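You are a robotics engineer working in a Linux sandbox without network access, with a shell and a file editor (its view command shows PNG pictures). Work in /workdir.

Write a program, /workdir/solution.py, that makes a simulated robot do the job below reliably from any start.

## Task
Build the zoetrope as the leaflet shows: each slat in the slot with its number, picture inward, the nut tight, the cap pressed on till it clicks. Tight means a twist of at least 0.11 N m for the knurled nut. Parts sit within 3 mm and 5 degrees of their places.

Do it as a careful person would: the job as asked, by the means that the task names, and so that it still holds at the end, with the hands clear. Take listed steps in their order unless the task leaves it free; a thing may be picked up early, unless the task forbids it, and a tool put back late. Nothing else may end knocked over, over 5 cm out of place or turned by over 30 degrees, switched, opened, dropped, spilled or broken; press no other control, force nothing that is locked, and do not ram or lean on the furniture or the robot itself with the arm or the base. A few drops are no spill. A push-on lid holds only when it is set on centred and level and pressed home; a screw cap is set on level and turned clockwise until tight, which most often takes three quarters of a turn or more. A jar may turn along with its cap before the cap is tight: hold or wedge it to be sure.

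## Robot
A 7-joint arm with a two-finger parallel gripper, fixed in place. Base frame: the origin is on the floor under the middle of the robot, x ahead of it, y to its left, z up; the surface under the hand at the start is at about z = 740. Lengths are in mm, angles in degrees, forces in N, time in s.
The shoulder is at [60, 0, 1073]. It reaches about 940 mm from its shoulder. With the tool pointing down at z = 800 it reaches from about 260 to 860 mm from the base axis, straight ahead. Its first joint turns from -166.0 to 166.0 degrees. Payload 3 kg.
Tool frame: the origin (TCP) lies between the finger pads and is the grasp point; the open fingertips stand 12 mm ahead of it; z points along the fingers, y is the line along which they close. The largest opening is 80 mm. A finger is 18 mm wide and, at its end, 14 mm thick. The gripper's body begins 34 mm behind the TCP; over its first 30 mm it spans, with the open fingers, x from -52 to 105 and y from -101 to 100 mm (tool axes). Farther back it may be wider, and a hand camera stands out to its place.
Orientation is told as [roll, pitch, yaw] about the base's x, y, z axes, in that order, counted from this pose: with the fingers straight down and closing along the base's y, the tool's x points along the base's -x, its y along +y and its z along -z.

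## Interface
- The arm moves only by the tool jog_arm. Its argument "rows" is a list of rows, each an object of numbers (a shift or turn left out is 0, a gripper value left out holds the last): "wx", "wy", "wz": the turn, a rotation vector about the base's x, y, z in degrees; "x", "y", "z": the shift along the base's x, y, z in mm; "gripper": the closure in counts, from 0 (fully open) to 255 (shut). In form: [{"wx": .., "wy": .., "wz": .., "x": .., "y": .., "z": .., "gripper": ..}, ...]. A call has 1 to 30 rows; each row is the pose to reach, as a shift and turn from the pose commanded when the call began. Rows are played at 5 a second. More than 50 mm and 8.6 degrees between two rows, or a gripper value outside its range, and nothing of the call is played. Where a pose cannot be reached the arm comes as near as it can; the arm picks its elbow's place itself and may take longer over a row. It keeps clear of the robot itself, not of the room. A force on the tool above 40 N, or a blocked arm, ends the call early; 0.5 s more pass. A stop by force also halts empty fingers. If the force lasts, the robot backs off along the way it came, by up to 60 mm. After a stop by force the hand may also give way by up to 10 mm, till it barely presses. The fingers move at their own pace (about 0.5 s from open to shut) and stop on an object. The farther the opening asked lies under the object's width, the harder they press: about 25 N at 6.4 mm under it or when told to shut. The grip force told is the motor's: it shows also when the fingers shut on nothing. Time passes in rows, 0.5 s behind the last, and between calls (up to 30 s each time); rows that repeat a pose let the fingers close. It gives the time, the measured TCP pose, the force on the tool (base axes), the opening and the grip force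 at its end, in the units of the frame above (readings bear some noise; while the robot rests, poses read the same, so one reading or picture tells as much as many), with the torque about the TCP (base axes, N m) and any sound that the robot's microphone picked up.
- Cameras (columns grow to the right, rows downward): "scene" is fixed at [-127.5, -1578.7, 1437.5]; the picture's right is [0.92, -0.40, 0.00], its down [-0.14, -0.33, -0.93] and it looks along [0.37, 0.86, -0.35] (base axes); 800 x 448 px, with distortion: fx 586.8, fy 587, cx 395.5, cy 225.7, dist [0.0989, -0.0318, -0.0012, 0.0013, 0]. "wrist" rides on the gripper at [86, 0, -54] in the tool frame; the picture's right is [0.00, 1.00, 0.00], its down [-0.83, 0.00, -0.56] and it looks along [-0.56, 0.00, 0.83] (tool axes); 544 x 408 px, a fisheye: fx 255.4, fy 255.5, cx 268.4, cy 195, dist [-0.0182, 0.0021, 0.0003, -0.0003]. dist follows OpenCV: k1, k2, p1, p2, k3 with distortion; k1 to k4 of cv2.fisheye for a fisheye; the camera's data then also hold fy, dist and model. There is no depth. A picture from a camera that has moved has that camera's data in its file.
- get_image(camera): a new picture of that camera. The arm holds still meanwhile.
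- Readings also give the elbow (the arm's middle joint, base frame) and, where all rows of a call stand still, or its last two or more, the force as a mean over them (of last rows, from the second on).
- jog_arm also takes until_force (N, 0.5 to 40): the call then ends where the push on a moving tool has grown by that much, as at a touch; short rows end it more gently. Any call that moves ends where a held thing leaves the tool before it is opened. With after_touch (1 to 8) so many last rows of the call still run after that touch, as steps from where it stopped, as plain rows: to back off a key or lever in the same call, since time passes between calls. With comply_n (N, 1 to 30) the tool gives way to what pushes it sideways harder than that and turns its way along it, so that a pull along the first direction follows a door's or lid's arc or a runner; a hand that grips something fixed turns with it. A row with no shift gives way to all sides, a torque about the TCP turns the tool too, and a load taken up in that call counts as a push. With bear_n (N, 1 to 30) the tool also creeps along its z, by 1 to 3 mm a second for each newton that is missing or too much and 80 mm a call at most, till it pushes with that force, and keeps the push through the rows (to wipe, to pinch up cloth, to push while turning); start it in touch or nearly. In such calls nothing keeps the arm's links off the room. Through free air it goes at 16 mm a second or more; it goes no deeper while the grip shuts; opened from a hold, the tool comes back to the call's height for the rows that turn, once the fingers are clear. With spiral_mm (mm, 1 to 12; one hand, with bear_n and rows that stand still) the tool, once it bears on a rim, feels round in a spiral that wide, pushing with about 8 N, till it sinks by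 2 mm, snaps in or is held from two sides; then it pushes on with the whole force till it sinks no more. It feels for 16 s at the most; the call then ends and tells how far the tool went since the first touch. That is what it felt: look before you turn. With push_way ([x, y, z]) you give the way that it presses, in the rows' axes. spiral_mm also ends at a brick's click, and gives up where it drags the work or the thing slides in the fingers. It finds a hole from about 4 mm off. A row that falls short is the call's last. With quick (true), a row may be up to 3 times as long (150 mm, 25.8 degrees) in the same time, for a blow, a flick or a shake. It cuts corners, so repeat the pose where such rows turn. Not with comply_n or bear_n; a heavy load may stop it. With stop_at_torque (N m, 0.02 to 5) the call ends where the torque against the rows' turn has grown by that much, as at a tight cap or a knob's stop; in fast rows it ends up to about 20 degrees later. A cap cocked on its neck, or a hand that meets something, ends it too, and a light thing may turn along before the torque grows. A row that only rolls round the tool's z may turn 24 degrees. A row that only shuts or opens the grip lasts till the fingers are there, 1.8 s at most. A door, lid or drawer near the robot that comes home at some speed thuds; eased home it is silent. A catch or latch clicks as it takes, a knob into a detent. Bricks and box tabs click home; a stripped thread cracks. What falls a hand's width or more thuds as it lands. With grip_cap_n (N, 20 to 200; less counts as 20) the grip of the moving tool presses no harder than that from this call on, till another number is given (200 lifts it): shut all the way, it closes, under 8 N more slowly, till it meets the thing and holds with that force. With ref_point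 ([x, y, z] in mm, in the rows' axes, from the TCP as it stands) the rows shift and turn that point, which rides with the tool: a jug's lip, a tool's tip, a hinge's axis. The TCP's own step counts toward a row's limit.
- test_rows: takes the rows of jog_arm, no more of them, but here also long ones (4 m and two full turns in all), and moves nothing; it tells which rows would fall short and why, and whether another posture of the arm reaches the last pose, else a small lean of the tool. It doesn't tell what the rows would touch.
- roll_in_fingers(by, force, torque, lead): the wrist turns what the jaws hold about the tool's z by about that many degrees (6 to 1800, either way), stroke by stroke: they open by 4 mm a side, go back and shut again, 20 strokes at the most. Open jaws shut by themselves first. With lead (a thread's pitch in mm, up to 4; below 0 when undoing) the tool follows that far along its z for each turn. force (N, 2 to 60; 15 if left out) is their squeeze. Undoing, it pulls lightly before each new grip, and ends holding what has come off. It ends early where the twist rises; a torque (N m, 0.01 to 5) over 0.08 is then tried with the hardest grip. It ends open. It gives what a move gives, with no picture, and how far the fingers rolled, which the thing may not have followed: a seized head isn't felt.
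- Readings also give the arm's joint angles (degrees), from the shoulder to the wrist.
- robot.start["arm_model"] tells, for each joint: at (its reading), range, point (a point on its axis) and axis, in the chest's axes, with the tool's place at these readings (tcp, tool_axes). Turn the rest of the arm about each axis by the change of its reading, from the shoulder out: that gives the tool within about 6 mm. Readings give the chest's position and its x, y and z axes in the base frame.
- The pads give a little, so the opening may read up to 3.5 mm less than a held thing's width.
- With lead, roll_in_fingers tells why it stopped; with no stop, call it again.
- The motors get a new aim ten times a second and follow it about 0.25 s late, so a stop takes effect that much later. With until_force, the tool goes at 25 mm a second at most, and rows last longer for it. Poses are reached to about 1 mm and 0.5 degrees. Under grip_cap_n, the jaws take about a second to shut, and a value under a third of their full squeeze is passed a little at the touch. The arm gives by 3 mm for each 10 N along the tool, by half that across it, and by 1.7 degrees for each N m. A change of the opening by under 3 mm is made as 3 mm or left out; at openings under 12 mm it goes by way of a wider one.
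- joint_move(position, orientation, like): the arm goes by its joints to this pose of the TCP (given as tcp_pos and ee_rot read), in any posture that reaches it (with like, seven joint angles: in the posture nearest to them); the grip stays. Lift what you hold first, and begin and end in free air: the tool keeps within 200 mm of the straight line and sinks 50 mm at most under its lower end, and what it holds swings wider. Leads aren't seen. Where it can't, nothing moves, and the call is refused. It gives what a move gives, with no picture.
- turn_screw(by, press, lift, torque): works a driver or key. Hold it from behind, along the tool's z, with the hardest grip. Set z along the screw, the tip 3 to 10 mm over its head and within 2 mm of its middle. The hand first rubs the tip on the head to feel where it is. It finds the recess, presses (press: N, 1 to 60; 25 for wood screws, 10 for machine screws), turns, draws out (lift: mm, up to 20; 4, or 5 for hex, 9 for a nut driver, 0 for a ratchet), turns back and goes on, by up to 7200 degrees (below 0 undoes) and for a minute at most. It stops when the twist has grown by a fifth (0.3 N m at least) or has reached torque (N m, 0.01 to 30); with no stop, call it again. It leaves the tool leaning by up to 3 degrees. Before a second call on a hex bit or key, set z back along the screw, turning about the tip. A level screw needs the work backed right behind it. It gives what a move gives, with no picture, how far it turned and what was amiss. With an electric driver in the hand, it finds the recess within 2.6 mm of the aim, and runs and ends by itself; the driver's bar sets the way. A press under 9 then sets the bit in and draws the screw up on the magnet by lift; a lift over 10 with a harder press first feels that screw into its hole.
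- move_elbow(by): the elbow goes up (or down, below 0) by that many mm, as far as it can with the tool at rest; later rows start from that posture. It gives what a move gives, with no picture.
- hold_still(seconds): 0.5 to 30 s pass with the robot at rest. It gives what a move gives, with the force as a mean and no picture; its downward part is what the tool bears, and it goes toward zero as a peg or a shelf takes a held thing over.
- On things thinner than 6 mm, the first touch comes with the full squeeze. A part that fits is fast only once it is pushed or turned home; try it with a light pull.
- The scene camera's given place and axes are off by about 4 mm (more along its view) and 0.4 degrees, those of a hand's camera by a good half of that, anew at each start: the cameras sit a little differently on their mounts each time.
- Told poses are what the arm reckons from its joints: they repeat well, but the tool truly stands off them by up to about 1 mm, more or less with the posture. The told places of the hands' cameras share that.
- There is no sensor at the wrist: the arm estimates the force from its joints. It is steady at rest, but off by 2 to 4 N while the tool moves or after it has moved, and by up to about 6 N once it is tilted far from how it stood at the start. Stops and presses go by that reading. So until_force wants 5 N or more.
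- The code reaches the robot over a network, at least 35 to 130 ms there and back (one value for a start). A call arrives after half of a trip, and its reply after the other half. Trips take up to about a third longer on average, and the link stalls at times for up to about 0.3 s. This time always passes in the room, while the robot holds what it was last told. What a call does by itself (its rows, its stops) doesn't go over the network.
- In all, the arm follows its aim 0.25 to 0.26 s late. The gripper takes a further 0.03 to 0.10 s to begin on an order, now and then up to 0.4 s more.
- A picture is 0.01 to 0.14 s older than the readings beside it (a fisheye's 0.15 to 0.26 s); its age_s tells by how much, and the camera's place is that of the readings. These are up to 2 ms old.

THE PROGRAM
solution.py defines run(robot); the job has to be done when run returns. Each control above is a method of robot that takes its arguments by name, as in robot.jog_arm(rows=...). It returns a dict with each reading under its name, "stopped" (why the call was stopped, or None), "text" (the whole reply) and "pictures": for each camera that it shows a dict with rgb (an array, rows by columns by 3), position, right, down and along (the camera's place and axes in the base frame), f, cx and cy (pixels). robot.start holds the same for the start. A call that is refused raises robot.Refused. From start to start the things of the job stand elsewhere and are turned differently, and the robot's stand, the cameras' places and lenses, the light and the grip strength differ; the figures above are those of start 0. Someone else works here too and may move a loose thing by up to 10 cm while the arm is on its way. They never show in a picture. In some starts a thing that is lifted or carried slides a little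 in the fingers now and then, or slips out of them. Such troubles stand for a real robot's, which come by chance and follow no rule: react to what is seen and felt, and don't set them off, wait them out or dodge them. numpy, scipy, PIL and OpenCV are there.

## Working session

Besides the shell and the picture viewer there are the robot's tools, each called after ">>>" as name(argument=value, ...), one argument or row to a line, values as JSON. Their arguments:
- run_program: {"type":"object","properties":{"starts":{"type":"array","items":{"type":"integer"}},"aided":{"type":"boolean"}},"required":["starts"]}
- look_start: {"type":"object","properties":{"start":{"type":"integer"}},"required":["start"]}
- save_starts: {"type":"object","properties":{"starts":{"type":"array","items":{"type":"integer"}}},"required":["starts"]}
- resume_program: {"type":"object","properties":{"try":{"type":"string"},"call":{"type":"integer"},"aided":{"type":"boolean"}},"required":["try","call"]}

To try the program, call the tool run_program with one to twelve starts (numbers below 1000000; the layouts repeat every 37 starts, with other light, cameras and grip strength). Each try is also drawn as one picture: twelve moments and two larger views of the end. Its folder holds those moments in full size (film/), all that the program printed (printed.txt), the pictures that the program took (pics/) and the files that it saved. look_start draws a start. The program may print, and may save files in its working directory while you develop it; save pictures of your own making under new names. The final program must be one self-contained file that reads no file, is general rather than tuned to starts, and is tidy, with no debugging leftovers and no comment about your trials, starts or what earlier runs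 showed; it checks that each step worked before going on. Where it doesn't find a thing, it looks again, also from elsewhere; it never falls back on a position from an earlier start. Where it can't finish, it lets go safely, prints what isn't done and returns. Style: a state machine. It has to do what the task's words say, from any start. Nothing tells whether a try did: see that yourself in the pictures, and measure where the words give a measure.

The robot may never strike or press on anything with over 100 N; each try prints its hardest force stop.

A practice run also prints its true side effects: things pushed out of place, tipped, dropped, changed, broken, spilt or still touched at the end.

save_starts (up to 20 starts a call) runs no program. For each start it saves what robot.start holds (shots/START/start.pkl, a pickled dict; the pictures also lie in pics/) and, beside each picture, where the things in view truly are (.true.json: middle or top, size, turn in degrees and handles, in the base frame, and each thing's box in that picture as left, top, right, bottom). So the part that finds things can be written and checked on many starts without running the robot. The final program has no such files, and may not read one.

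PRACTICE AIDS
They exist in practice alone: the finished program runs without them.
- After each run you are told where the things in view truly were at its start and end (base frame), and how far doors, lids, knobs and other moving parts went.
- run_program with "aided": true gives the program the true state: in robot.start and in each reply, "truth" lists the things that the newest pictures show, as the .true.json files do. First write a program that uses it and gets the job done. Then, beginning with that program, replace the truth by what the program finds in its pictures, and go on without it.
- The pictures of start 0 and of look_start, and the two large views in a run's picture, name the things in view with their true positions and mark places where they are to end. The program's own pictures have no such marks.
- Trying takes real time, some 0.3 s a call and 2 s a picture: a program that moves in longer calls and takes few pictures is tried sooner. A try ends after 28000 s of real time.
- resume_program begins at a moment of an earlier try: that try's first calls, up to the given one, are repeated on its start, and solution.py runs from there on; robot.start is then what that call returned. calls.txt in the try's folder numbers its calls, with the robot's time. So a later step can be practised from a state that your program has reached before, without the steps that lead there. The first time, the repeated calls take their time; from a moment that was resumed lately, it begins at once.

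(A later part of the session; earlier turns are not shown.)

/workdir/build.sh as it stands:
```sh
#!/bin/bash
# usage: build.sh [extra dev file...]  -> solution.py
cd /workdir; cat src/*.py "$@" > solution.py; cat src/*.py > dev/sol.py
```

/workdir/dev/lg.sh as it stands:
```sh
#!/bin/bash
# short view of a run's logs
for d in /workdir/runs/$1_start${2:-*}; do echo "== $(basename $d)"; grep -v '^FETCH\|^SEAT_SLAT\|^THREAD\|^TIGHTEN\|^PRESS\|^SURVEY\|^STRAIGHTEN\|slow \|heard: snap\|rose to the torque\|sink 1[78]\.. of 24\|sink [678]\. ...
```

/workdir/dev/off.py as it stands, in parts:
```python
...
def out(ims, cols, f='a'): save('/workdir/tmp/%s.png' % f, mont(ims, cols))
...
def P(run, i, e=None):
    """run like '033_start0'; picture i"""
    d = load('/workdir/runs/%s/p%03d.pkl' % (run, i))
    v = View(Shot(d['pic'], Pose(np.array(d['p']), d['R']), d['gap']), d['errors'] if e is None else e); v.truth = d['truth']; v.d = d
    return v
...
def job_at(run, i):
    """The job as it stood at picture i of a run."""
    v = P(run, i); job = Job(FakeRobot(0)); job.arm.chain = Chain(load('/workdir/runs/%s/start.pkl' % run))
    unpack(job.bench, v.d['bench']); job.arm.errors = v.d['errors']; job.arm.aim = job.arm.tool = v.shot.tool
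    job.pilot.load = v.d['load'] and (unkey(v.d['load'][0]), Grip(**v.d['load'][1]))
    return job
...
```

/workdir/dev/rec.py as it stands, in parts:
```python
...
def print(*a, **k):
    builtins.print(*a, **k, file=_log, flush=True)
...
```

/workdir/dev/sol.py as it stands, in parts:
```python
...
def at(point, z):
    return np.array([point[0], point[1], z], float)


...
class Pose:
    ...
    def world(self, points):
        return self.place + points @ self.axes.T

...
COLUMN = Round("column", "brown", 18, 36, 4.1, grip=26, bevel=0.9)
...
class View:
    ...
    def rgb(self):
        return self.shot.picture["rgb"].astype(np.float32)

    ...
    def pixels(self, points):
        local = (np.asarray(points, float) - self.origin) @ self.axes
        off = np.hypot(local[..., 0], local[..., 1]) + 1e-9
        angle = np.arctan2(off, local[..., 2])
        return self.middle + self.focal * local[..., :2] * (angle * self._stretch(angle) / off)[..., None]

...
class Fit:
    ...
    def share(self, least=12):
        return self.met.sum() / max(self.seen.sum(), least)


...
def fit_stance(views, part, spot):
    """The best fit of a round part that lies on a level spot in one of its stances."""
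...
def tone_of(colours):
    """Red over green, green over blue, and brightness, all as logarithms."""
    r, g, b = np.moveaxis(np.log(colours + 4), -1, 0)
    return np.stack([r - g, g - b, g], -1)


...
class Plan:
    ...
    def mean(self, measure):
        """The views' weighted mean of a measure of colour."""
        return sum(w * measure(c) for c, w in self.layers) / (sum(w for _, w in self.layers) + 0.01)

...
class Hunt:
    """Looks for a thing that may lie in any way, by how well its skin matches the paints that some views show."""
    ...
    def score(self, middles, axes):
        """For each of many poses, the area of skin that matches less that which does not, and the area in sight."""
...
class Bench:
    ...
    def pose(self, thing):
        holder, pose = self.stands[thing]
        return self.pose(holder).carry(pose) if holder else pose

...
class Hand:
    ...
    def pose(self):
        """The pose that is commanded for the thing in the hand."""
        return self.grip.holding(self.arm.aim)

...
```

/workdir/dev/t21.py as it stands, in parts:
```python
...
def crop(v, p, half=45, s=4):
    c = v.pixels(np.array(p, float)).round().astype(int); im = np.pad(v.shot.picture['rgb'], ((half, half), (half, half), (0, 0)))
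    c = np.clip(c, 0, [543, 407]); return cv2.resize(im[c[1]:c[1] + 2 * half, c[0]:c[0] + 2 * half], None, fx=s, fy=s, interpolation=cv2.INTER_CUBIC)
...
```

```bash
cd /workdir; cat dev/rec.py dev/off.py dev/t18.py dev/t21.py; dev/lg.sh 052 113 200; dev/lg.sh 052 119 200
```

```text
# ---- dev only
import pickle, time, traceback, builtins, os
np.set_printoptions(precision=1, suppress=True, linewidth=220)
_log = open('log.txt', 'a')
def print(*a, **k):
    builtins.print(*a, **k, file=_log, flush=True)
class Rec:
    count = 0; truth = []; calls = 0; own = 0; budget = 1500; job = None; skip = False
class OutOfBudget(BaseException): pass
class Proxy:
    """Counts calls, logs stops and sounds."""
    def __init__(self, robot): self._r = robot; self.start = robot.start; self.Refused = robot.Refused
    def __getattr__(self, name):
        def call(**k):
            Rec.calls += 1; Rec.own += 1
            if Rec.own > Rec.budget: raise OutOfBudget()
            try: o = getattr(self._r, name)(**k)
            except self._r.Refused as e:
                print('   ! refused', Rec.calls, name, str(e)[:200], {a: np.round(b).tolist() for a, b in k.items() if a != 'rows'}); raise
            text = o.get('text', '')
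            heard = [l for l in text.split('\n') if 'heard' in l]
            if heard or (o.get('stopped') and ('until_force' not in k or 'left' in o['stopped'])) or 'hold nothing' in text or 'out of reach' in text:
                print('   !', Rec.calls, name, 't=%.0f' % o['t'], o['tcp_pos'], o['finger_gap'], (o.get('stopped') or '')[:150], [h[-80:] for h in heard], o['wrist_force'][2], 'reach' * ('out of reach' in text))
            return o
        return call
THINGS = (*ORDER, FOOT, LEAFLET, *RACKS)
def key(t): return None if t is None else THINGS.index(t)
def unkey(k): return None if k is None else THINGS[k]
def pack(b):
    return dict(table=b.table, wood=b.wood, free_spots=b.free_spots, away=[key(t) for t in b.away], done=[key(t) for t in b.done],
                stands={key(t): (key(h), h.slots.index(p) if h and p in h.slots else (p.place, p.axes)) for t, (h, p) in b.stands.items()})
def unpack(b, d):
    b.table, b.wood, b.free_spots = d['table'], d['wood'], d['free_spots']
    b.away, b.done = {unkey(k) for k in d['away']}, [unkey(k) for k in d['done']]
    b.stands = {unkey(t): (unkey(h), unkey(h).slots[p] if isinstance(p, int) else Pose(*p)) for t, (h, p) in d['stands'].items()}
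def _rec_look(self):
    self.settle()
    o = self.robot.get_image(camera="wrist")
    Rec.truth = o.get('truth', [])
    pic = o['pictures']['wrist']; job = Rec.job; load = job.pilot.load
    pickle.dump(dict(pic=pic, p=self.tool.place, R=self.tool.axes, gap=self.gap, errors=self.errors, truth=Rec.truth, bench=pack(job.bench), call=Rec.calls,
                     load=load and (key(load[0]), load[1].__dict__)), open('p%03d.pkl' % Rec.count, 'wb'))
    Rec.count += 1
    if load and Rec.truth:
        thing, grip = load; pose = grip.holding(self.tool); mid = pose.world(thing.box[0, 5] / 2 * UP)
        t = min(tr(thing.name.split()[0]), key=lambda t: np.linalg.norm(t['centre'] - mid), default=None)
        if t:
            off = (t['centre'] - mid) @ self.tool.axes
            if abs(off).max() > 2.2 or t.get('tilt', 0) > 1: print('   HAND', thing.name, 'p', Rec.count - 1, 'off', off, 'tilt', t.get('tilt'), 'gap', self.gap)
    return View(Shot(pic, self.tool, self.gap), self.errors)
Arm.look = _rec_look
def tr(name):
    return [t for t in Rec.truth if name in t['name']]
def dump_state(job):
    load = job.pilot.load
    pickle.dump(dict(bench=pack(job.bench), errors=job.arm.errors, thing=key(job.thing), load=load and (key(load[0]), load[1].__dict__), lost_at=job.lost_at,
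                     aim=(job.arm.aim.place, job.arm.aim.axes), dragged=[job.dragged[r] for r in RACKS], upright=job.slats_upright), open('state_%04d.pkl' % Rec.calls, 'wb'))
def resume(robot, run, call):
    d = pickle.load(open('/workdir/runs/%s/state_%04d.pkl' % (run, call), 'rb'))
    first = pickle.load(open('/workdir/runs/%s/start.pkl' % run, 'rb'))
    p = Proxy(robot); p.start = {**first, **{k: v for k, v in robot.start.items() if k != 'arm_model'}}
    job = Rec.job = Job(p); unpack(job.bench, d['bench']); job.arm.errors = d['errors']; job.thing = unkey(d['thing']); job.lost_at = d['lost_at']
    job.pilot.load = d['load'] and (unkey(d['load'][0]), Grip(**d['load'][1])); job.arm.aim = Pose(*d['aim']); job.dragged = dict(zip(RACKS, d['dragged'])); job.slats_upright = d.get('upright', False)
    Rec.calls = call; pickle.dump(first, open('start.pkl', 'wb'))
    return job
def fresh(robot):
    pickle.dump({k: v for k, v in robot.start.items() if k not in ('pictures', 'truth')}, open('start.pkl', 'wb'))
    Rec.job = Job(Proxy(robot))
    return Rec.job
_step = Job.step
def step(self, state):
    dump_state(self)
    if state in (State.RECOVER, State.SEARCH, State.GIVE_UP): print('  TROUBLE', self.trouble)
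    if state is not State.CHOOSE: print('%s %s t=%.0f p=%d c=%d' % (state.name, self.thing and self.thing.name, self.arm.reply['t'], Rec.count, Rec.calls))
    t0 = time.process_time()
    r = _step(self, state)
    if time.process_time() - t0 > 6: print('   slow', state.name, round(time.process_time() - t0))
    return r
Job.step = step
_sink = Hand.sink
def sink(self, mouth, depth, force):
    r = _sink(self, mouth, depth, force)
    if r != depth: print('   sink %.1f of %.1f' % (r, depth), mouth.place, self.arm.reply['wrist_force'])
    return r
Hand.sink = sink
_ml = Job.measure_leans
def ml(self):
    r = _ml(self); print('   leans', np.array(list(r[0].values())), 'p', Rec.count)
    if HOOP in self.bench.done:
        fit = fit_outline(r[1], HOOP.outline, self.bench.home(HOOP).raised(2), TILTING, 7)
        print('   hoop', fit.pose.place - self.bench.home(HOOP).place, 'tilt %.1f share %.2f' % (fit.pose.tilt, fit.share()))
    return r
Job.measure_leans = ml
_take = Hand.take
def take(self, thing, pose, grip):
    if grip.axes[2, 2] > -0.999 or grip.cost > 15: print('   grip', thing.name, 'tilt %.0f cost %.0f w %.0f' % (180 - grip.tilt, grip.cost, grip.width), grip.true)
    return _take(self, thing, pose, grip)
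Hand.take = take
def versus(thing, pose):
    mid = pose.world(thing.middle); t = min(tr(thing.name.split()[0]), key=lambda t: np.linalg.norm(t['centre'] - mid), default=None)
    return '%s tilt %.0f' % (mid.round(), pose.tilt) + (' true tilt %s err %s' % (t.get('tilt'), (mid - t['centre']).round()) if t else '')
_best = Hunt.best
def best(self, guesses, seeds):
    r = _best(self, guesses, seeds); print('   hunt p%d' % Rec.count, ' '.join('%.2f' % v[0] for v in r), versus(self.thing, r[0][1])); return r
Hunt.best = best
_ef = Bench.enter_fallen
def ef(self, thing, pose):
    _ef(self, thing, pose); print('   FOUND', thing.name, self.holder(thing) and self.holder(thing).name, versus(thing, self.pose(thing)))
Bench.enter_fallen = ef
_mh = Scout.measure_held
def mh(self, spin):
    thing, a = self.pilot.load; _mh(self, spin); b = self.pilot.load[1]; tool = self.arm.tool
    print('   held', (b.holding(tool).place - a.holding(tool).place) @ tool.axes, 'turn %.1f' % angle_between(a.axes, b.axes), versus(thing, b.holding(tool)))
Scout.measure_held = mh
_gu = Job.give_up
def gu(self):
    # dev: go on past a slat that is lost, to see more of the job
    if Rec.skip and self.thing in SLATS and self.thing not in self.bench.done and not self.hand.thing and self.count('skip') < 4:
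        print('   SKIP', self.thing.name, [(t['centre'], t['yaw'], t['tilt']) for t in tr('slat') if t.get('tilt', 0) > 5])
        self.bench.done.append(self.thing); self.bench.away.add(self.thing); return State.CHOOSE
    return _gu(self)
Job.give_up = gu
def guarded(f):
    try: f()
    except OutOfBudget: print('OUT OF BUDGET')
    except Exception: print(traceback.format_exc())
    print('END calls', Rec.calls, 'done', len(Rec.job.bench.done))
def run(robot):
    guarded(fresh(robot).run)
_wr = Hand.wring
def wr(self, twist):
    seen = []; _settle = self.arm.settle
    def settle(*a): _settle(*a); seen.append(round(float(self.arm.moment[2]), 2))
    self.arm.settle = settle
    try: r = _wr(self, twist)
    finally: del self.arm.settle
    print('   twist', r, seen, 'grip', self.arm.reply['grasp_force']); return r
Hand.wring = wr
_cf = Hunt.confirm
def cf(self, guess):
    r = _cf(self, guess); print('   confirm %.2f' % r[0], versus(self.thing, r[1])); return r
Hunt.confirm = cf
_fs = Planner.free_spot
def fs(self, thing, grip):
    r = _fs(self, thing, grip)
    if r: print('   down at', r.place.round(), 'tool tilt %.0f thing tilt %.0f' % (180 - r.tilt, grip.holding(r).tilt))
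    return r
Planner.free_spot = fs
import sys, os, builtins; sys.path.insert(0,'/workdir/dev')
os.chdir('/workdir/tmp')
exec(open('/workdir/dev/sol.py').read() + open('/workdir/dev/rec.py').read().split('def _rec_look')[0])
print = builtins.print
from vu import load, save, mont, plane
import glob
np.set_printoptions(precision=2, suppress=True, linewidth=170)
def S(f):
    d = load(f); return Shot(d['pic'], Pose(np.array(d['p']), d['R']), d['gap'])
def draw(v, outline=None, fit=None, i=0, s=1.5, crop=None, pose=None, im=None):
    if im is None: im = cv2.resize(v.shot.picture['rgb'], None, fx=s, fy=s, interpolation=cv2.INTER_CUBIC)
    if outline is None: return im
    pose = pose or fit.pose
    pts, _, shows = outline(pose.local(v.origin))
    Q = (v.pixels(pose.world(pts)) + .5) * s - .5
    for p, a, g in zip(Q, fit.seen[i] if fit else shows, fit.met[i] if fit else shows):
        if a: cv2.circle(im, tuple(p.round().astype(int)), 1, (0, 255, 0) if g else (0, 0, 255), -1)
    if crop:
        c = Q.mean(0).astype(int); im = np.pad(im, ((crop, crop), (crop, crop), (0, 0)))[max(c[1], 0):c[1] + 2 * crop, max(c[0], 0):c[0] + 2 * crop]
    return im
def out(ims, cols, f='a'): save('/workdir/tmp/%s.png' % f, mont(ims, cols))
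T = load('/workdir/data/T.pkl')
def true(s, n):
    k = [k for k in T[s] if n in k]
    return T[s][k[0]] if k else []
def surv(s):
    f = '/workdir/data/%d/cal.pkl' % s
    e, t = load(f) if os.path.exists(f) else (np.zeros(9), 740.0)
    return [View(S(f), e) for f in ['/workdir/data/%d/s%d.pkl' % (s, k) for k in range(11)] if os.path.exists(f)], t
def P(run, i, e=None):
    """run like '033_start0'; picture i"""
    d = load('/workdir/runs/%s/p%03d.pkl' % (run, i))
    v = View(Shot(d['pic'], Pose(np.array(d['p']), d['R']), d['gap']), d['errors'] if e is None else e); v.truth = d['truth']; v.d = d
    return v
class FakeRobot:
    def __init__(self, s): self.start = load('/workdir/shots/%d/start.pkl' % (s % 37))
def job_at(run, i):
    """The job as it stood at picture i of a run."""
    v = P(run, i); job = Job(FakeRobot(0)); job.arm.chain = Chain(load('/workdir/runs/%s/start.pkl' % run))
    unpack(job.bench, v.d['bench']); job.arm.errors = v.d['errors']; job.arm.aim = job.arm.tool = v.shot.tool
    job.pilot.load = v.d['load'] and (unkey(v.d['load'][0]), Grip(**v.d['load'][1]))
    return job
def layout(s):
    job = Job(FakeRobot(s)); unpack(job.bench, load('/workdir/data/%d/bench2.pkl' % s)); return job
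from off import *
import time
def job_state(run, call):
    d = load('/workdir/runs/%s/state_%04d.pkl' % (run, call)); job = Job(FakeRobot(0)); job.arm.chain = job.pilot.chain = Chain(load('/workdir/runs/%s/start.pkl' % run))
    job.planner = Planner(job.arm, job.bench)
    unpack(job.bench, d['bench']); job.arm.errors = d['errors']; job.arm.aim = job.arm.tool = Pose(*d['aim']); job.thing = unkey(d['thing'])
    job.pilot.load = d['load'] and (unkey(d['load'][0]), Grip(**d['load'][1]))
    return job
def why(job, thing):
    b, pl = job.bench, job.planner.pilot
    pose = b.pose(thing); ground = max(b.table, pose.world(thing.points)[:, 2].min()); solids = b.solids((thing,))
    print(thing.name, pose.world(thing.middle), pose.axes)
    c = Counter(); rows = []
    for g0 in thing.grips:
        g = pose.carry(g0).over(ground)
        if not from_above(g): continue
        way = [g.backed(r) for r in (0, thing.rise)]
        sp = [bool(pl.chain.spans(w)) for w in way]
        room = [round(pl.room(p, solids), 1) for p in (*way, way[0].backed(45), way[0].backed(90))]
        re = [pl.reaches([w], solids) for w in way]
        rows.append((g0.true, round(g0.cost), round(180 - g.tilt), sp, room, re))
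    for r in rows[:: max(1, len(rows) // 24)]: print('  ', r)
if __name__ == '__main__':
    for run, call in (('042_start13', 467), ('042_start13', 595)):
        job = job_state(run, call); why(job, job.thing)
from off import *
def crop(v, p, half=45, s=4):
    c = v.pixels(np.array(p, float)).round().astype(int); im = np.pad(v.shot.picture['rgb'], ((half, half), (half, half), (0, 0)))
    c = np.clip(c, 0, [543, 407]); return cv2.resize(im[c[1]:c[1] + 2 * half, c[0]:c[0] + 2 * half], None, fx=s, fy=s, interpolation=cv2.INTER_CUBIC)
def truth(v, name): return [(t['centre'], t.get('tilt'), t.get('size')) for t in v.truth if name in t['name']]
if __name__ == '__main__':
    ims = []
    for run, name, thing, idx in (('044_start100', 'nut', NUT, (34, 35, 39, 40)), ('044_start103', 'nut', NUT, (35, 36, 40, 41)), ('044_start104', 'nut', NUT, (34, 35, 39, 40)), ('044_start111', 'cap', CAP, (37, 38, 42, 43))):
        for i in idx:
            v = P(run, i); j = job_at(run, i); ld = j.pilot.load
            p = ld[1].holding(v.shot.tool).world(thing.middle) if ld else j.bench.pose(thing).world(thing.middle)
            t = truth(v, name); print(run, i, p, t)
            if t: p = t[0][0]
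            ims.append(crop(v, p, s=3))
    out(ims, 4)
== 052_start113
  TROUBLE the column is not where it was
SEARCH column t=119 p=23 c=82
   hunt p27 0.48 0.47 0.00 [438. 498. 757.] tilt 1 true tilt 0 err [ 1. -0. -1.]
   hunt p32 0.18 0.17 0.16 0.15 [438. 498. 757.] tilt 0 true tilt 0 err [ 1. -0. -1.]
   confirm 0.18 [438. 498. 757.] tilt 0 true tilt 0 err [ 1. -0. -1.]
   hunt p37 0.14 0.14 0.13 0.12 [438. 498. 757.] tilt 0 true tilt 0 err [ 1. -0. -1.]
   confirm 0.14 [438. 498. 757.] tilt 0 true tilt 0 err [ 1. -0. -1.]
   hunt p41 0.55 0.55 -0.00 -0.06 [438. 498. 756.] tilt 1 true tilt 0 err [ 1. -0. -2.]
   hunt p46 0.16 0.15 0.14 0.14 [438. 498. 757.] tilt 0 true tilt 0 err [ 1. -0. -1.]
   confirm 0.14 [438. 498. 757.] tilt 0 true tilt 0 err [ 1. -0. -1.]
   hunt p53 0.41 0.38 0.00 -0.40 [438. 498. 757.] tilt 1 true tilt 0 err [ 1. -0. -1.]
   hunt p60 0.42 0.41 -0.00 -0.27 [438. 498. 757.] tilt 1 true tilt 0 err [ 1. -0. -1.]
  TROUBLE the column is not to be found
GIVE_UP column t=362 p=60 c=225
Stopped, as the column is not to be found. Not done: column, bearing, disk, collar, nut, cap, slat 1, slat 2, slat 3, slat 4, slat 5, slat 6, slat 7, slat 8, slat 9, slat 10, slat 11, slat 12, hoop
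END calls 227 done 0
== 052_start119
   ! 91 joint_move t=140 [320.4, 656.6, 928.3] 0.0 the held thing left the tool ['heard: thud'] 1.5 
  TROUBLE a swing ended early: the held thing left the tool
SEARCH column t=143 p=23 c=93
   hunt p27 0.63 -0.25 -0.38 [235. 773. 757.] tilt 89 true tilt 90 err [ 1. -1. -1.]
   hunt p32 0.43 0.43 0.42 0.42 [235. 773. 757.] tilt 90 true tilt 90 err [ 1. -1. -1.]
   confirm 0.45 [235. 773. 757.] tilt 90 true tilt 90 err [ 1. -1. -1.]
   hunt p37 0.42 0.41 0.39 0.38 [235. 773. 757.] tilt 90 true tilt 90 err [ 1. -1. -1.]
   confirm 0.41 [235. 773. 757.] tilt 90 true tilt 90 err [ 1. -1. -1.]
   hunt p41 0.64 -0.24 -0.27 [234. 773. 757.] tilt 89 true tilt 90 err [ 0. -1. -1.]
   hunt p46 0.39 0.39 0.38 0.38 [235. 773. 757.] tilt 90 true tilt 90 err [ 1. -1. -1.]
   confirm 0.42 [235. 773. 757.] tilt 90 true tilt 90 err [ 1. -1. -1.]
   hunt p53 0.48 -0.00 -0.20 -0.26 [235. 773. 757.] tilt 89
   hunt p60 0.51 -0.00 -0.23 -0.24 [235. 773. 757.] tilt 90 true tilt 90 err [ 1. -1. -1.]
  TROUBLE the column is not to be found
GIVE_UP column t=391 p=60 c=237
Stopped, as the column is not to be found. Not done: column, bearing, disk, collar, nut, cap, slat 1, slat 2, slat 3, slat 4, slat 5, slat 6, slat 7, slat 8, slat 9, slat 10, slat 11, slat 12, hoop
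END calls 239 done 0
```

```bash
cd /workdir/dev; ../build.sh >/dev/null; cat > t29.py <<'E'
from t21 import *
ims=[]
for run, idx, pos, tilt in (('052_start113', range(27,32), (437,498,757), 0), ('052_start119', range(27,32), (234,774,757), 90)):
    job = job_at(run, idx[-1]); views=[P(run,i) for i in idx]
    h = Hunt(COLUMN, views, job.bench)
    fit = fit_stance(views, COLUMN, at(pos, job.bench.table))
    m, s = h.score(fit.pose.world(COLUMN.middle)[None], fit.pose.axes[None])
    print(run, fit.pose.tilt, fit.share(60), m, s, 'wood', job.bench.wood)
    for i, v in enumerate(views):
        ims.append(crop(v, pos, half=70, s=2))
        c = v.pixels(np.array(pos,float)).round().astype(int)
        tone = tone_of(v.rgb) - job.bench.wood
        print('  tone', tone[c[1]-8:c[1]+8, c[0]-8:c[0]+8].mean((0,1)), 'rgb', v.rgb[c[1]-8:c[1]+8, c[0]-8:c[0]+8].mean((0,1)), 'bench', np.median(tone[c[1]-60:c[1]+60, c[0]-90:c[0]+90].reshape(-1,3),0))
    for i, v in enumerate(views):
        e = h.evidence[i][...,0]; c = v.pixels(np.array(pos,float)).round().astype(int)
        im = np.pad(np.repeat(((e+1)*127).astype(np.uint8)[...,None],3,2), ((70,70),(70,70),(0,0)))
        ims.append(cv2.resize(im[c[1]:c[1]+140, c[0]:c[0]+140], None, fx=2, fy=2))
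out(ims,5)
E
python3 t29.py
```

```text
052_start113 0.00024109545880616134 0.7823741007194245 [1113.12] [8021.76] wood [0.24 0.48 4.93]
  tone [ 0.3  -0.1  -0.88] rgb [94.64 53.77 35.84] bench [ 0.02 -0.01 -0.16]
  tone [ 0.29 -0.06 -0.59] rgb [126.14  72.78  46.72] bench [ 0.01 -0.01 -0.09]
  tone [ 0.33 -0.02 -0.7 ] rgb [118.16  65.45  40.18] bench [ 0.01 -0.02 -0.07]
  tone [ 0.24 -0.14 -0.52] rgb [129.93  79.75  56.79] bench [-0.01 -0.08  0.05]
  tone [ 0.2  -0.22 -0.66] rgb [107.76  69.19  54.58] bench [-0.01 -0.08 -0.01]
052_start119 89.99961764245266 0.8208092485549133 [2395.19] [7373.35] wood [0.19 0.42 4.9 ]
  tone [ 0.25 -0.15 -0.54] rgb [118.86  75.25  57.28] bench [ 0.04  0.01 -0.34]
  tone [ 0.22 -0.17 -0.67] rgb [99.88 65.04 50.21] bench [ 0.04  0.01 -0.42]
  tone [ 0.29 -0.1  -0.68] rgb [106.08  63.92  45.54] bench [ 0.04  0.01 -0.37]
  tone [ 0.28 -0.13 -0.87] rgb [86.6  52.59 38.5 ] bench [ 0.05  0.   -0.52]
  tone [ 0.29 -0.13 -0.93] rgb [81.56 48.9  35.57] bench [ 0.05 -0.01 -0.54]
```

View /workdir/tmp/a.png

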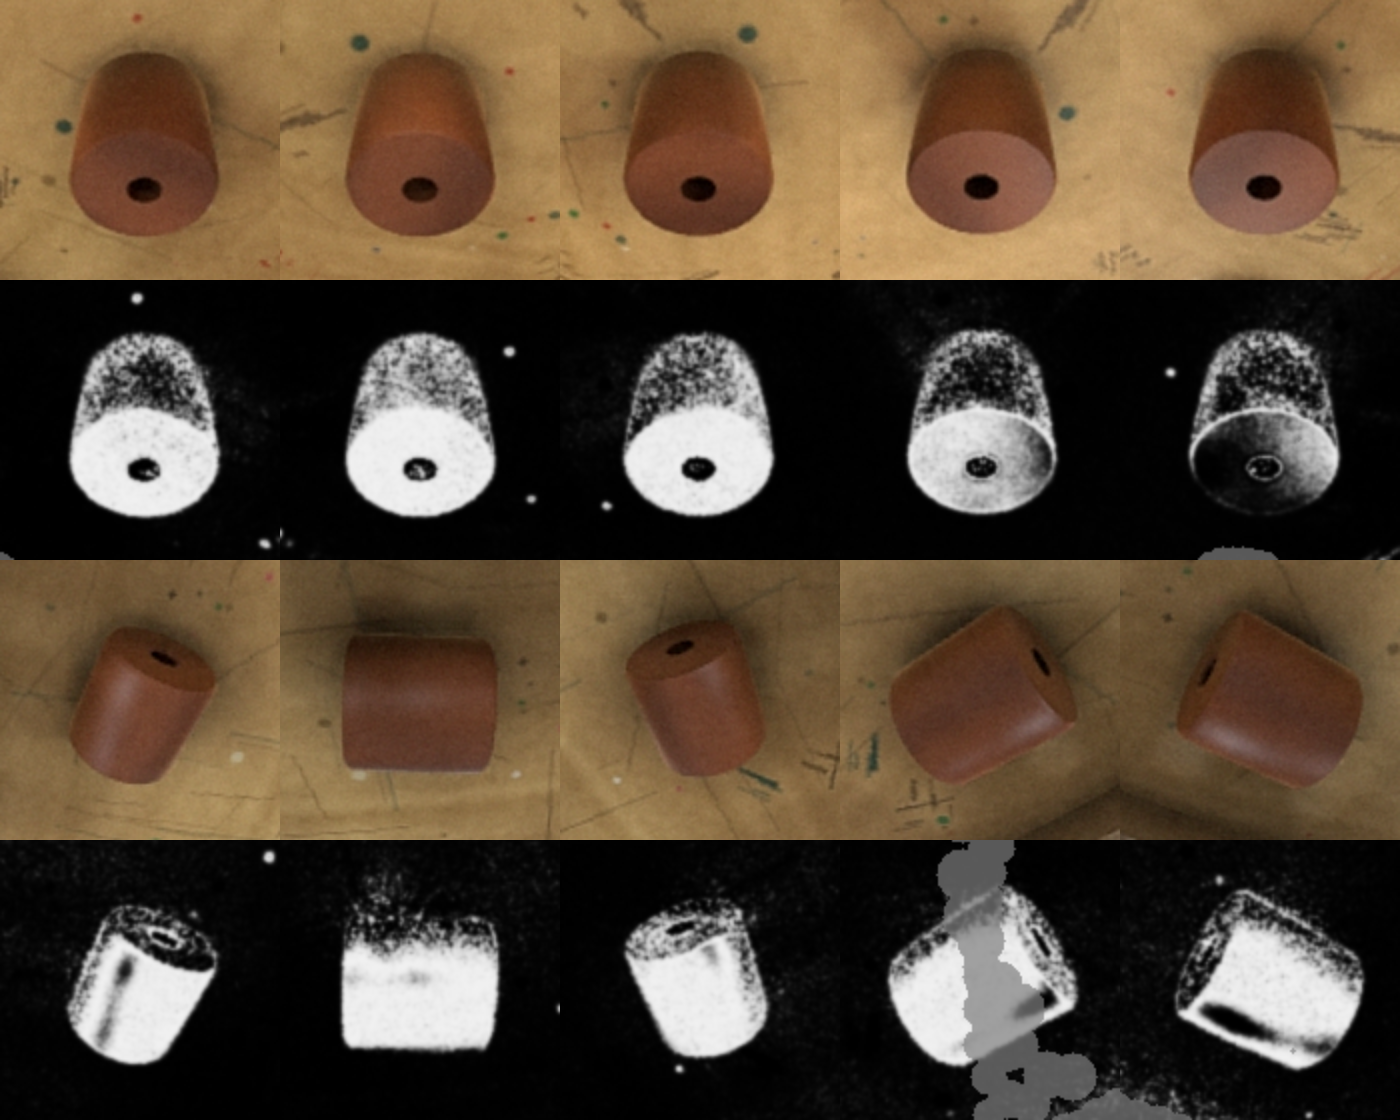

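```bash
cd /workdir; for s in 116 117 120; do dev/lg.sh 052 $s 180; done
```

```text
== 052_start116
   ! 113 jog_arm t=165 [256.3, 814.9, 784.4] 0.0 stopped in row 1: the held thing left the tool [] 0.2 
  TROUBLE a move ended early: stopped in row 1: the held thing left the tool
SEARCH bearing t=170 p=26 c=116
   hunt p30 0.89 0.89 0.24 0.21 0.11 0.06 -0.54 [254. 818. 743.] tilt 1 true tilt 0 err [ 0. -0. -2.]
   hunt p35 0.86 0.86 0.86 0.85 [254. 818. 744.] tilt 1 true tilt 0 err [-0. -0. -1.]
   confirm 0.85 [254. 818. 744.] tilt 0 true tilt 0 err [-0. -0. -1.]
   FOUND bearing None [254. 818. 744.] tilt 0 true tilt 0 err [-0. -0. -1.]
SET_DOWN nut t=276 p=39 c=178
   down at [698. 420. 754.] tool tilt 10 thing tilt 0
   sink -0.2 of 24.0 [357.3 440.2 876.4] [1.5, -0.9, 0.8]
   sink -0.6 of 24.0 [361.7 441.4 876.4] [1.8, -0.4, 1.6]
   sink -0.0 of 24.0 [358.6 440.6 876.4] [1.5, -1.2, 2.1]
   sink -0.4 of 24.0 [356.1 439.9 876.4] [1.3, -1.3, 2.6]
   sink -0.6 of 24.0 [357.  441.5 876.4] [1.2, -0.9, 0.9]
   ! 610 jog_arm t=1010 [224.0, 709.4, 977.4] 0.0 stopped in row 5: the held thing left the tool [] 1.4 
  TROUBLE a move ended early: stopped in row 5: the held thing left the tool
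SEARCH slat 11 t=1015 p=83 c=613
   hunt p87 0.81 0.80 0.16 0.15 0.13 -0.34 [254. 680. 778.] tilt 90 true tilt 90 err [ 1. -1. -2.]
   hunt p91 0.84 0.84 0.84 0.84 [253. 681. 779.] tilt 90 true tilt 90 err [-0.  0. -1.]
   confirm 0.84 [253. 681. 779.] tilt 90 true tilt 90 err [-0.  0. -1.]
   FOUND slat 11 None [253. 681. 779.] tilt 90 true tilt 90 err [-0.  0. -1.]
   sink 0.0 of 10.0 [576.9 374.7 758.4] [1.2, -1.3, -0.4]
   sink 0.0 of 10.0 [573.8 371.4 758.4] [1.2, -1.7, 1.3]
   sink 0.2 of 10.0 [575.6 375.9 758.4] [1.0, -2.4, -0.8]
   sink 0.0 of 10.0 [578.2 373.4 758.4] [1.8, -2.1, 1.0]
   sink 0.1 of 10.0 [577.9 375.8 758.4] [1.3, -2.3, 0.2]
   sink 0.0 of 10.0 [575.9 373.6 758.4] [1.6, -2.3, 0.6]
  TROUBLE the slat 11 does not go in
   ! 676 jog_arm t=1121 [575.2, 374.1, 885.5] 0.0 stopped in row 3: the held thing left the tool [] 0.0 
   held [0. 0. 0.] turn 0.0 [ 76. 511. 947.] tilt 89 true tilt 0 err [-201.   33.   85.]
  TROUBLE the fingers hold nothing
SEARCH slat 11 t=1140 p=95 c=689
   hunt p99 0.92 0.69 0.26 0.06 0.05 -0.16 -0.34 [631. 401. 754.] tilt 106 true tilt 105 err [-0. -0. -0.]
   hunt p103 0.91 0.90 0.90 0.90 [631. 401. 754.] tilt 106 true tilt 105 err [-0. -0. -0.]
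   confirm 0.91 [631. 401. 754.] tilt 106 true tilt 105 err [-0. -0. -0.]
   FOUND slat 11 None [631. 401. 754.] tilt 106 true tilt 105 err [-0. -0. -0.]
   sink -0.9 of 10.0 [151.3 784.8 758.4] [-1.5, -3.9, 1.8]
   sink -1.0 of 10.0 [148.1 781.7 758.4] [-2.0, -4.5, 2.0]
   sink -1.0 of 10.0 [150.1 786.1 758.4] [-0.1, -5.2, 0.8]
   sink -0.5 of 10.0 [152.6 783.5 758.4] [-1.4, -4.6, 1.3]
   sink -0.8 of 10.0 [152.4 785.9 758.4] [-0.2, -4.3, 2.8]
  TROUBLE there is no place from which to look at slat 11
GIVE_UP slat 11 t=1325 p=108 c=800
Stopped, as there is no place from which to look at slat 11. Not done: slat 11, slat 12, hoop
END calls 802 done 16
   leans [ 3.8  3.5  3.5 -4.2  3.5  3.8 -0.3 -4.   0.  -0.2] p 108
== 052_start117
SET_DOWN nut t=211 p=29 c=134
   down at [838. 108. 755.] tool tilt 10 thing tilt 0
SHIFT_RACK slat 12 t=557 p=42 c=268
SHIFT_RACK slat 12 t=583 p=43 c=283
   ! 505 jog_arm t=912 [689.3, 327.3, 932.0] 0.0 stopped in row 3: the held thing left the tool [] 0.9 
  TROUBLE a move ended early: stopped in row 3: the held thing left the tool
SEARCH slat 8 t=916 p=66 c=508
   hunt p70 0.72 0.28 0.21 0.13 0.11 0.08 0.04 [696. 322. 796.] tilt 12 true tilt 12 err [-1. -0. -2.]
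   hunt p74 0.75 0.75 0.75 0.75 [697. 322. 796.] tilt 13 true tilt 12 err [-0.  0. -2.]
   confirm 0.75 [697. 322. 796.] tilt 13 true tilt 12 err [-0.  0. -2.]
   FOUND slat 8 None [697. 322. 796.] tilt 13 true tilt 12 err [-0.  0. -2.]
  TROUBLE the disk is not where it was
SEARCH disk t=1136 p=88 c=658
   sink -12.6 of 5.5 [481.1 413.7 822.6] [-3.4, -0.8, 1.9]
   sink -13.2 of 5.5 [482.3 418.  822.6] [-2.1, -1.0, 2.6]
   sink -13.3 of 5.5 [482.8 413.2 822.6] [-0.9, -0.8, 2.5]
   sink -13.3 of 5.5 [479.4 414.2 822.6] [-2.6, -0.1, 1.1]
   sink -13.3 of 5.5 [480.7 412.3 822.6] [-2.3, -0.1, 1.6]
   sink -13.2 of 5.5 [481.5 415.2 822.6] [-1.8, -0.6, 3.0]
  TROUBLE the slat 12 does not go in
   held [-3.   0.9 18.2] turn 3.3 [156. 416. 959.] tilt 42 true tilt 44 err [0. 0. 1.]
  TROUBLE the disk is not where it was
SEARCH disk t=1221 p=97 c=714
   ! 731 joint_move t=1248 [482.0, 396.8, 1043.0] 0.0 the held thing left the tool ['heard: thud'] -3.0 
  TROUBLE a swing ended early: the held thing left the tool
SEARCH slat 12 t=1252 p=101 c=733
   hunt p105 0.42 0.40 0.33 0.29 0.25 -0.10 -0.20 [428. 369. 822.] tilt 90 true tilt 90 err [ 0.  0. -1.]
   hunt p109 0.46 0.33 0.32 0.29 [429. 369. 821.] tilt 89 true tilt 90 err [ 1. -0. -2.]
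   confirm 0.46 [429. 369. 821.] tilt 89 true tilt 90 err [ 1. -0. -2.]
   hunt p113 0.28 0.23 0.19 0.16 [493. 303. 801.] tilt 88 true tilt 1 err [-38.  25. -61.]
   confirm 0.28 [493. 303. 801.] tilt 88 true tilt 1 err [-38.  25. -61.]
   hunt p117 0.47 0.46 0.29 0.28 0.26 -0.07 -0.20 [429. 369. 821.] tilt 89 true tilt 90 err [ 1.  0. -2.]
   hunt p121 0.24 0.24 0.21 0.18 [447. 271. 797.] tilt 81 true tilt 1 err [ -4.  32. -65.]
   confirm 0.24 [447. 271. 797.] tilt 81 true tilt 1 err [ -4.  32. -65.]
   hunt p125 0.48 0.47 0.34 0.31 [429. 369. 821.] tilt 89 true tilt 90 err [ 1. -0. -2.]
   confirm 0.48 [429. 369. 821.] tilt 89 true tilt 90 err [ 1. -0. -2.]
   hunt p132 0.43 0.42 0.27 0.26 0.22 -0.09 -0.11 [429. 369. 821.] tilt 89 true tilt 90 err [ 1.  0. -2.]
   hunt p139 0.42 0.25 0.24 0.24 0.22 -0.13 -0.20 [429. 369. 821.] tilt 89 true tilt 90 err [ 1.  0. -2.]
   hunt p143 0.29 0.28 0.28 0.26 [389. 326. 797.] tilt 93 true tilt 90 err [-39. -43. -26.]
   confirm 0.29 [389. 326. 797.] tilt 93 true tilt 90 err [-39. -43. -26.]
  TROUBLE the slat 12 is not to be found
GIVE_UP slat 12 t=1516 p=143 c=870
Stopped, as the slat 12 is not to be found. Not done: slat 12, hoop
END calls 872 done 17
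== 052_start120
   sink 0.9 of 12.0 [436.4 421.3 876.8] [-0.5, 0.6, -0.6]
   sink -0.3 of 12.0 [434.2 425.2 876.8] [1.6, 0.3, 1.6]
SHIFT_RACK slat 12 t=508 p=41 c=259
   hoop [-0.   0.2 -0.1] tilt 0.2 share 0.90
   hoop [-5.3 -0.1  0.1] tilt 0.3 share 0.90
  TROUBLE the hoop is not where it was
SEARCH hoop t=1175 p=95 c=736
   hunt p99 0.82 0.82 0.12 0.12 0.11 0.11 0.05 [431. 421. 906.] tilt 0
   hunt p103 0.93 0.93 0.93 0.93 [432. 421. 906.] tilt 0
   confirm 0.93 [432. 421. 906.] tilt 0
   FOUND hoop None [432. 421. 906.] tilt 0
SET_DOWN hoop t=1235 p=103 c=770
   down at [582. 104. 757.] tool tilt 0 thing tilt 0
   hoop [-1.  1. -0.] tilt 0.3 share 0.88
   hoop [ 4.1 -4.7  0.2] tilt 0.3 share 0.90
  TROUBLE the hoop is not where it was
SEARCH hoop t=1369 p=112 c=849
   hunt p116 0.66 0.66 0.13 0.10 0.09 0.09 0.00 [441. 417. 906.] tilt 0
   hunt p120 0.95 0.94 0.94 0.93 [441. 417. 906.] tilt 0
   confirm 0.95 [441. 417. 906.] tilt 0
   FOUND hoop None [441. 417. 906.] tilt 0
SET_DOWN hoop t=1428 p=120 c=883
   down at [240. 650. 757.] tool tilt 0 thing tilt 0
   hoop [ 0.6 -0.3  0.3] tilt 0.2 share 0.97
   hoop [-7.7  1.6  0.3] tilt 0.2 share 0.91
  TROUBLE the hoop is not where it was
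SEARCH hoop t=1555 p=129 c=962
   hunt p133 0.86 0.86 0.12 0.12 0.11 0.10 0.08 [429. 423. 906.] tilt 0
   hunt p137 0.96 0.96 0.95 0.95 [429. 423. 906.] tilt 0
   confirm 0.96 [429. 423. 906.] tilt 0
   FOUND hoop None [429. 423. 906.] tilt 0
SET_DOWN hoop t=1612 p=137 c=996
   down at [622. 123. 757.] tool tilt 0 thing tilt 0
   hoop [ 0.9  1.4 -0.3] tilt 0.3 share 0.86
   hoop [ 0.9 -5.   0.1] tilt 0.3 share 0.90
  TROUBLE the hoop is not where it was
SEARCH hoop t=1773 p=146 c=1087
   hunt p150 0.73 0.73 0.11 0.10 0.08 0.08 0.00 [437. 417. 906.] tilt 0
   hunt p154 0.94 0.94 0.94 0.93 [437. 417. 906.] tilt 0
   confirm 0.94 [437. 417. 906.] tilt 0
   FOUND hoop None [437. 417. 906.] tilt 0
SET_DOWN hoop t=1829 p=154 c=1121
   down at [171. 641. 756.] tool tilt 0 thing tilt 0
  TROUBLE the disk is not where it was
SEARCH disk t=1878 p=158 c=1153
   hoop [0.4 0.6 0.1] tilt 0.2 share 0.96
   hoop [3.7 5.9 0.1] tilt 0.4 share 0.90
  TROUBLE the hoop is not where it was
SEARCH hoop t=2081 p=186 c=1281
   hunt p190 0.76 0.76 0.14 0.08 0.03 0.00 -0.05 [441. 428. 906.] tilt 0
   hunt p194 0.95 0.95 0.94 0.94 [441. 428. 906.] tilt 0
   confirm 0.95 [441. 428. 906.] tilt 0
   FOUND hoop None [441. 428. 906.] tilt 0
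SET_DOWN hoop t=2138 p=194 c=1315
   down at [622. 124. 757.] tool tilt 0 thing tilt 0
   hoop [-0.8  2.2 -0. ] tilt 0.3 share 0.93
   hoop [-3.9 -6.3  0.1] tilt 0.3 share 0.95
  TROUBLE the hoop is not where it was
SEARCH hoop t=2274 p=203 c=1394
   hunt p207 0.36 0.36 0.13 0.13 0.10 0.09 0.04 [433. 419. 906.] tilt 1
   hunt p211 0.93 0.93 0.93 0.93 [433. 415. 906.] tilt 0
   confirm 0.93 [433. 415. 906.] tilt 0
   FOUND hoop None [433. 415. 906.] tilt 0
SET_DOWN hoop t=2333 p=211 c=1428
   down at [261. 641. 757.] tool tilt 0 thing tilt 0
  TROUBLE the disk is not where it was
GIVE_UP disk t=2382 p=215 c=1460
   down at [622. 124. 757.] tool tilt 0 thing tilt 0
Stopped, as the disk is not where it was. Not done: hoop
END calls 1470 done 18
   leans [-0.2 -4.  -4.2 -4.2 -3.9 -3.8 -4.  -0.5 -0.2 -4.8 -0.5 -0.5] p 213
```

```bash
cd /workdir; grep -n 'leans\|hoop \[\|STRAIGHTEN\|INSPECT\|SEAT_HOOP' runs/052_start120/log.txt | cut -c1-150 | head -40; for s in 112 114 115 118 121 122 123; do echo == $s;  grep 'leans\|hoop \[\|END' runs/052_start$s/log.txt | tail -12 | cut -c1-150; done
```

```text
54:STRAIGHTEN hoop t=966 p=78 c=599
55:   leans [ 3.2  3.5  3.8 -0.2 -0.1  0.  -0.2 -0.2 -0.2  3.5 -0.5 -0.6] p 80
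56:STRAIGHTEN hoop t=1016 p=80 c=634
57:   leans [ 3.5 -0.2  0.8  0.   0.1  0.2  0.  -0.2 -0.2  3.5 -0.5 -0.2] p 82
58:STRAIGHTEN hoop t=1046 p=82 c=655
59:   leans [ 3.5 -0.5 -0.5 -0.2 -0.  -0.1  0.  -0.2 -0.5 -0.8 -0.5 -0.3] p 84
60:STRAIGHTEN hoop t=1066 p=84 c=669
61:   leans [ 3.5 -0.5 -0.2 -0.2  0.2  0.   0.  -0.2 -0.2 -0.8 -0.4 -0.2] p 86
62:STRAIGHTEN hoop t=1089 p=86 c=683
63:   leans [-4.  -0.2 -0.2 -0.2  0.1  0.1  0.2  0.   0.  -0.8 -0.4 -0.3] p 88
65:SEAT_HOOP hoop t=1117 p=89 c=701
66:INSPECT None t=1134 p=91 c=714
67:   leans [-4.  -0.5 -0.5 -0.5  0.1 -0.2 -0.2 -0.5 -0.5 -1.  -0.7 -0.8] p 93
68:   hoop [-0.   0.2 -0.1] tilt 0.2 share 0.90
69:INSPECT None t=1164 p=93 c=728
70:   leans [-0.2 -0.2 -0.2 -0.5 -1.8 -2.6 -2.8 -2.5 -2.  -0.8 -0.5 -0.4] p 95
71:   hoop [-5.3 -0.1  0.1] tilt 0.3 share 0.90
82:STRAIGHTEN hoop t=1248 p=103 c=778
83:   leans [-0.2 -0.2 -0.5 -0.2 -1.9 -3.8 -4.  -4.2 -4.2 -0.8 -0.5 -0.4] p 105
85:SEAT_HOOP hoop t=1280 p=106 c=796
86:INSPECT None t=1297 p=108 c=809
87:   leans [-0.2 -0.5 -1.2 -1.2 -2.2 -3.9 -4.  -4.2 -2.2 -2.  -2.1 -1.8] p 110
88:   hoop [-1.  1. -0.] tilt 0.3 share 0.88
89:INSPECT None t=1356 p=110 c=841
90:   leans [-3.8 -4.  -4.  -3.5 -1.7  0.3  0.2  0.2  1.8 -0.5  0.1 -3.8] p 112
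91:   hoop [ 4.1 -4.7  0.2] tilt 0.3 share 0.90
102:STRAIGHTEN hoop t=1439 p=120 c=891
103:   leans [-4.  -4.5 -4.5 -4.2 -3.9  0.  -0.2 -0.2  1.8 -0.8 -0.6 -4. ] p 122
105:SEAT_HOOP hoop t=1470 p=123 c=909
106:INSPECT None t=1486 p=125 c=922
107:   leans [-3.8 -4.  -4.  -4.  -3.9  0.2  0.2  0.2  0.  -0.5 -0.5 -4. ] p 127
108:   hoop [ 0.6 -0.3  0.3] tilt 0.2 share 0.97
109:INSPECT None t=1543 p=127 c=954
110:   leans [-0.2 -0.5 -0.2 -4.  -3.5 -3.7 -4.2 -4.2 -4.  -4.5 -2.9 -1. ] p 129
111:   hoop [-7.7  1.6  0.3] tilt 0.2 share 0.91
122:STRAIGHTEN hoop t=1625 p=137 c=1004
123:   leans [-0.5 -0.5 -0.5 -4.2 -4.  -4.  -4.  -4.2 -4.2 -4.5 -3.1 -0.8] p 139
125:SEAT_HOOP hoop t=1657 p=140 c=1022
126:INSPECT None t=1675 p=142 c=1035
127:   leans [-3.8 -1.  -1.5 -3.5 -4.  -4.1 -4.2 -3.8 -2.5 -4.5 -2.9 -3.8] p 144
== 112
   leans [-0.1  0.  -0.2 -0.2 -0.2 -0.2 -0.1 -0.2 -0.5 -0.5 -0.5 -0.4] p 81
   leans [-0.1  0.  -0.2 -0.2  0.  -0.4 -0.1 -0.2 -0.5 -0.5 -0.5 -0.6] p 86
   hoop [ 0.3 -0.3  0.2] tilt 0.2 share 0.95
END calls 658 done 19
== 114
   leans [ 3.7  3.7  3.5  3.5  3.8 -0.1 -0.2 -0.5 -0.5 -0.5 -0.5 -0.2] p 91
   leans [-0.2 -0.5 -0.5 -1.5  3.5 -0.2 -0.2 -0.5 -0.5 -0.5 -0.5 -0.4] p 93
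   leans [-0.2 -0.5 -0.5 -1.  -0.5 -0.1 -0.2 -0.5 -0.8 -0.5 -0.5 -0.1] p 95
   leans [-0.4 -0.5 -0.5 -0.5 -0.8 -0.3 -0.2 -0.5 -0.8 -0.7 -0.8 -0.2] p 100
   hoop [ 0.1 -1.   0.1] tilt 0.3 share 0.82
END calls 740 done 19
== 115
   leans [ 3.8  3.8  3.7  3.8  4.   0.2 -0.2 -0.5 -0.2  0.  -0.5 -0.2] p 78
   leans [-0.2 -0.2 -4.2  3.8  4.   0.3  0.   0.  -0.2  0.  -0.2 -0.2] p 80
   leans [-0.2 -0.2 -0.2 -4.2 -4.2  0.1  0.  -0.2 -0.2 -0.2 -0.2 -0.2] p 82
   leans [-0.2 -0.2 -0.2 -0.2 -4.2  0.1 -0.2 -0.5 -0.2 -0.5 -0.5 -0.2] p 84
   leans [-0.2 -0.2  0.2  0.2  0.   0.1  0.  -0.2  0.  -0.2 -0.2 -0.2] p 86
   leans [-0.2 -0.2  0.   0.   0.   0.1 -0.2 -0.2 -0.2  0.  -0.2 -0.2] p 91
   hoop [0.1 0.5 0.6] tilt 0.2 share 0.88
END calls 717 done 19
== 118
   leans [ 4.2  4.2  4.2  4.2  4.2  0.  -0.5  0.  -0.2 -0.5 -0.8 -0.8] p 81
   leans [-0.   0.2  0.  -0.5 -0.2 -0.2  0.  -0.2 -0.2 -0.8 -1.  -1. ] p 83
   leans [ 0.1  0.2  0.  -0.2 -0.2 -0.2 -0.  -0.2 -0.5 -0.8 -1.  -0.8] p 88
   hoop [ 0.6 -1.3  0.3] tilt 0.5 share 0.81
END calls 682 done 19
== 121
   leans [-4.   3.5  3.5 -4.5  3.2 -0.4 -0.3 -0.5  3.5 -0.8] p 73
   leans [-3.8  3.7  3.5 -4.5  3.5 -0.3 -0.3 -0.5  3.5 -0.8 -0.8 -0.4] p 81
   leans [ 0.  -0.5 -0.8  3.2  3.2 -0.3 -0.3 -0.5 -4.5 -1.  -0.8 -0.4] p 83
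   leans [ 0.2 -0.5 -0.8  3.5 -0.5 -0.3 -0.3 -0.5 -0.5 -0.7 -0.8 -0.4] p 85
   leans [ 0.  -0.5 -0.5 -0.5 -0.5 -0.3 -0.3 -0.2 -0.2 -0.8 -0.5 -0.4] p 87
   leans [-0.2 -0.8 -0.8 -0.8 -0.8 -0.4 -0.5 -0.8 -0.8 -1.2 -1.2 -0.5] p 92
   hoop [ 0.1 -1.  -0.3] tilt 0.0 share 0.87
END calls 711 done 19
== 122
   leans [-0.8] p 57
   leans [ 3.2  3.2  3.5  3.6 -0.2 -0.2 -0.2 -0.2 -0.2 -0.1 -0.5 -0.8] p 98
   leans [ 3.8 -0.5 -0.5 -1.7 -0.2 -0.2  0.   0.  -0.2 -0.1 -0.5 -0.8] p 100
   leans [-0.5 -0.5 -0.5 -0.8  0.  -0.2 -0.2  0.  -0.2 -0.1 -0.8 -0.8] p 102
   leans [-0.8 -0.5 -0.2  0.  -0.5 -0.2 -0.2 -0.8 -2.2 -0.8 -0.8 -1. ] p 107
   hoop [-0.5 -0.7  0.1] tilt 0.2 share 0.81
   leans [-0.2 -0.5  0.   0.  -0.2 -0.2 -0.2 -0.2 -2.  -0.8 -0.8 -0.8] p 109
   hoop [-0.5 -1.   0.3] tilt 0.1 share 0.92
   leans [-0.2 -0.5  0.   0.  -0.2  0.  -0.2 -0.5 -2.  -0.8 -0.5 -0.5] p 111
   hoop [-0.3 -1.1  0.4] tilt 0.1 share 0.91
END calls 762 done 19
== 123
   leans [ 2.5  4.   3.7  0.   3.5 -4.  -0.2] p 86
   leans [ 2.9  3.5  3.5  3.2  3.5 -4.  -0.2 -0.2 -0.5 -0.2 -0.5 -0.2] p 103
   leans [ 0.  -0.2 -2.2  3.5 -4.2 -0.2 -0.2  0.  -0.2 -0.2 -0.5 -0.5] p 105
   leans [ 0.  -0.2 -4.2 -0.7 -1.2 -0.2 -0.4 -0.2 -0.5 -0.5 -0.8 -0.5] p 107
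   leans [ 0.  -0.2 -0.2 -0.8 -0.2 -0.2 -0.2 -0.2 -0.5 -0.5 -0.5 -0.2] p 109
   leans [-0.2 -0.5 -0.5 -0.5 -0.2 -0.2 -0.1  0.  -0.2  0.  -0.5 -0.5] p 114
   hoop [-0.8 -0.7  0.6] tilt 0.5 share 0.79
END calls 820 done 19
```

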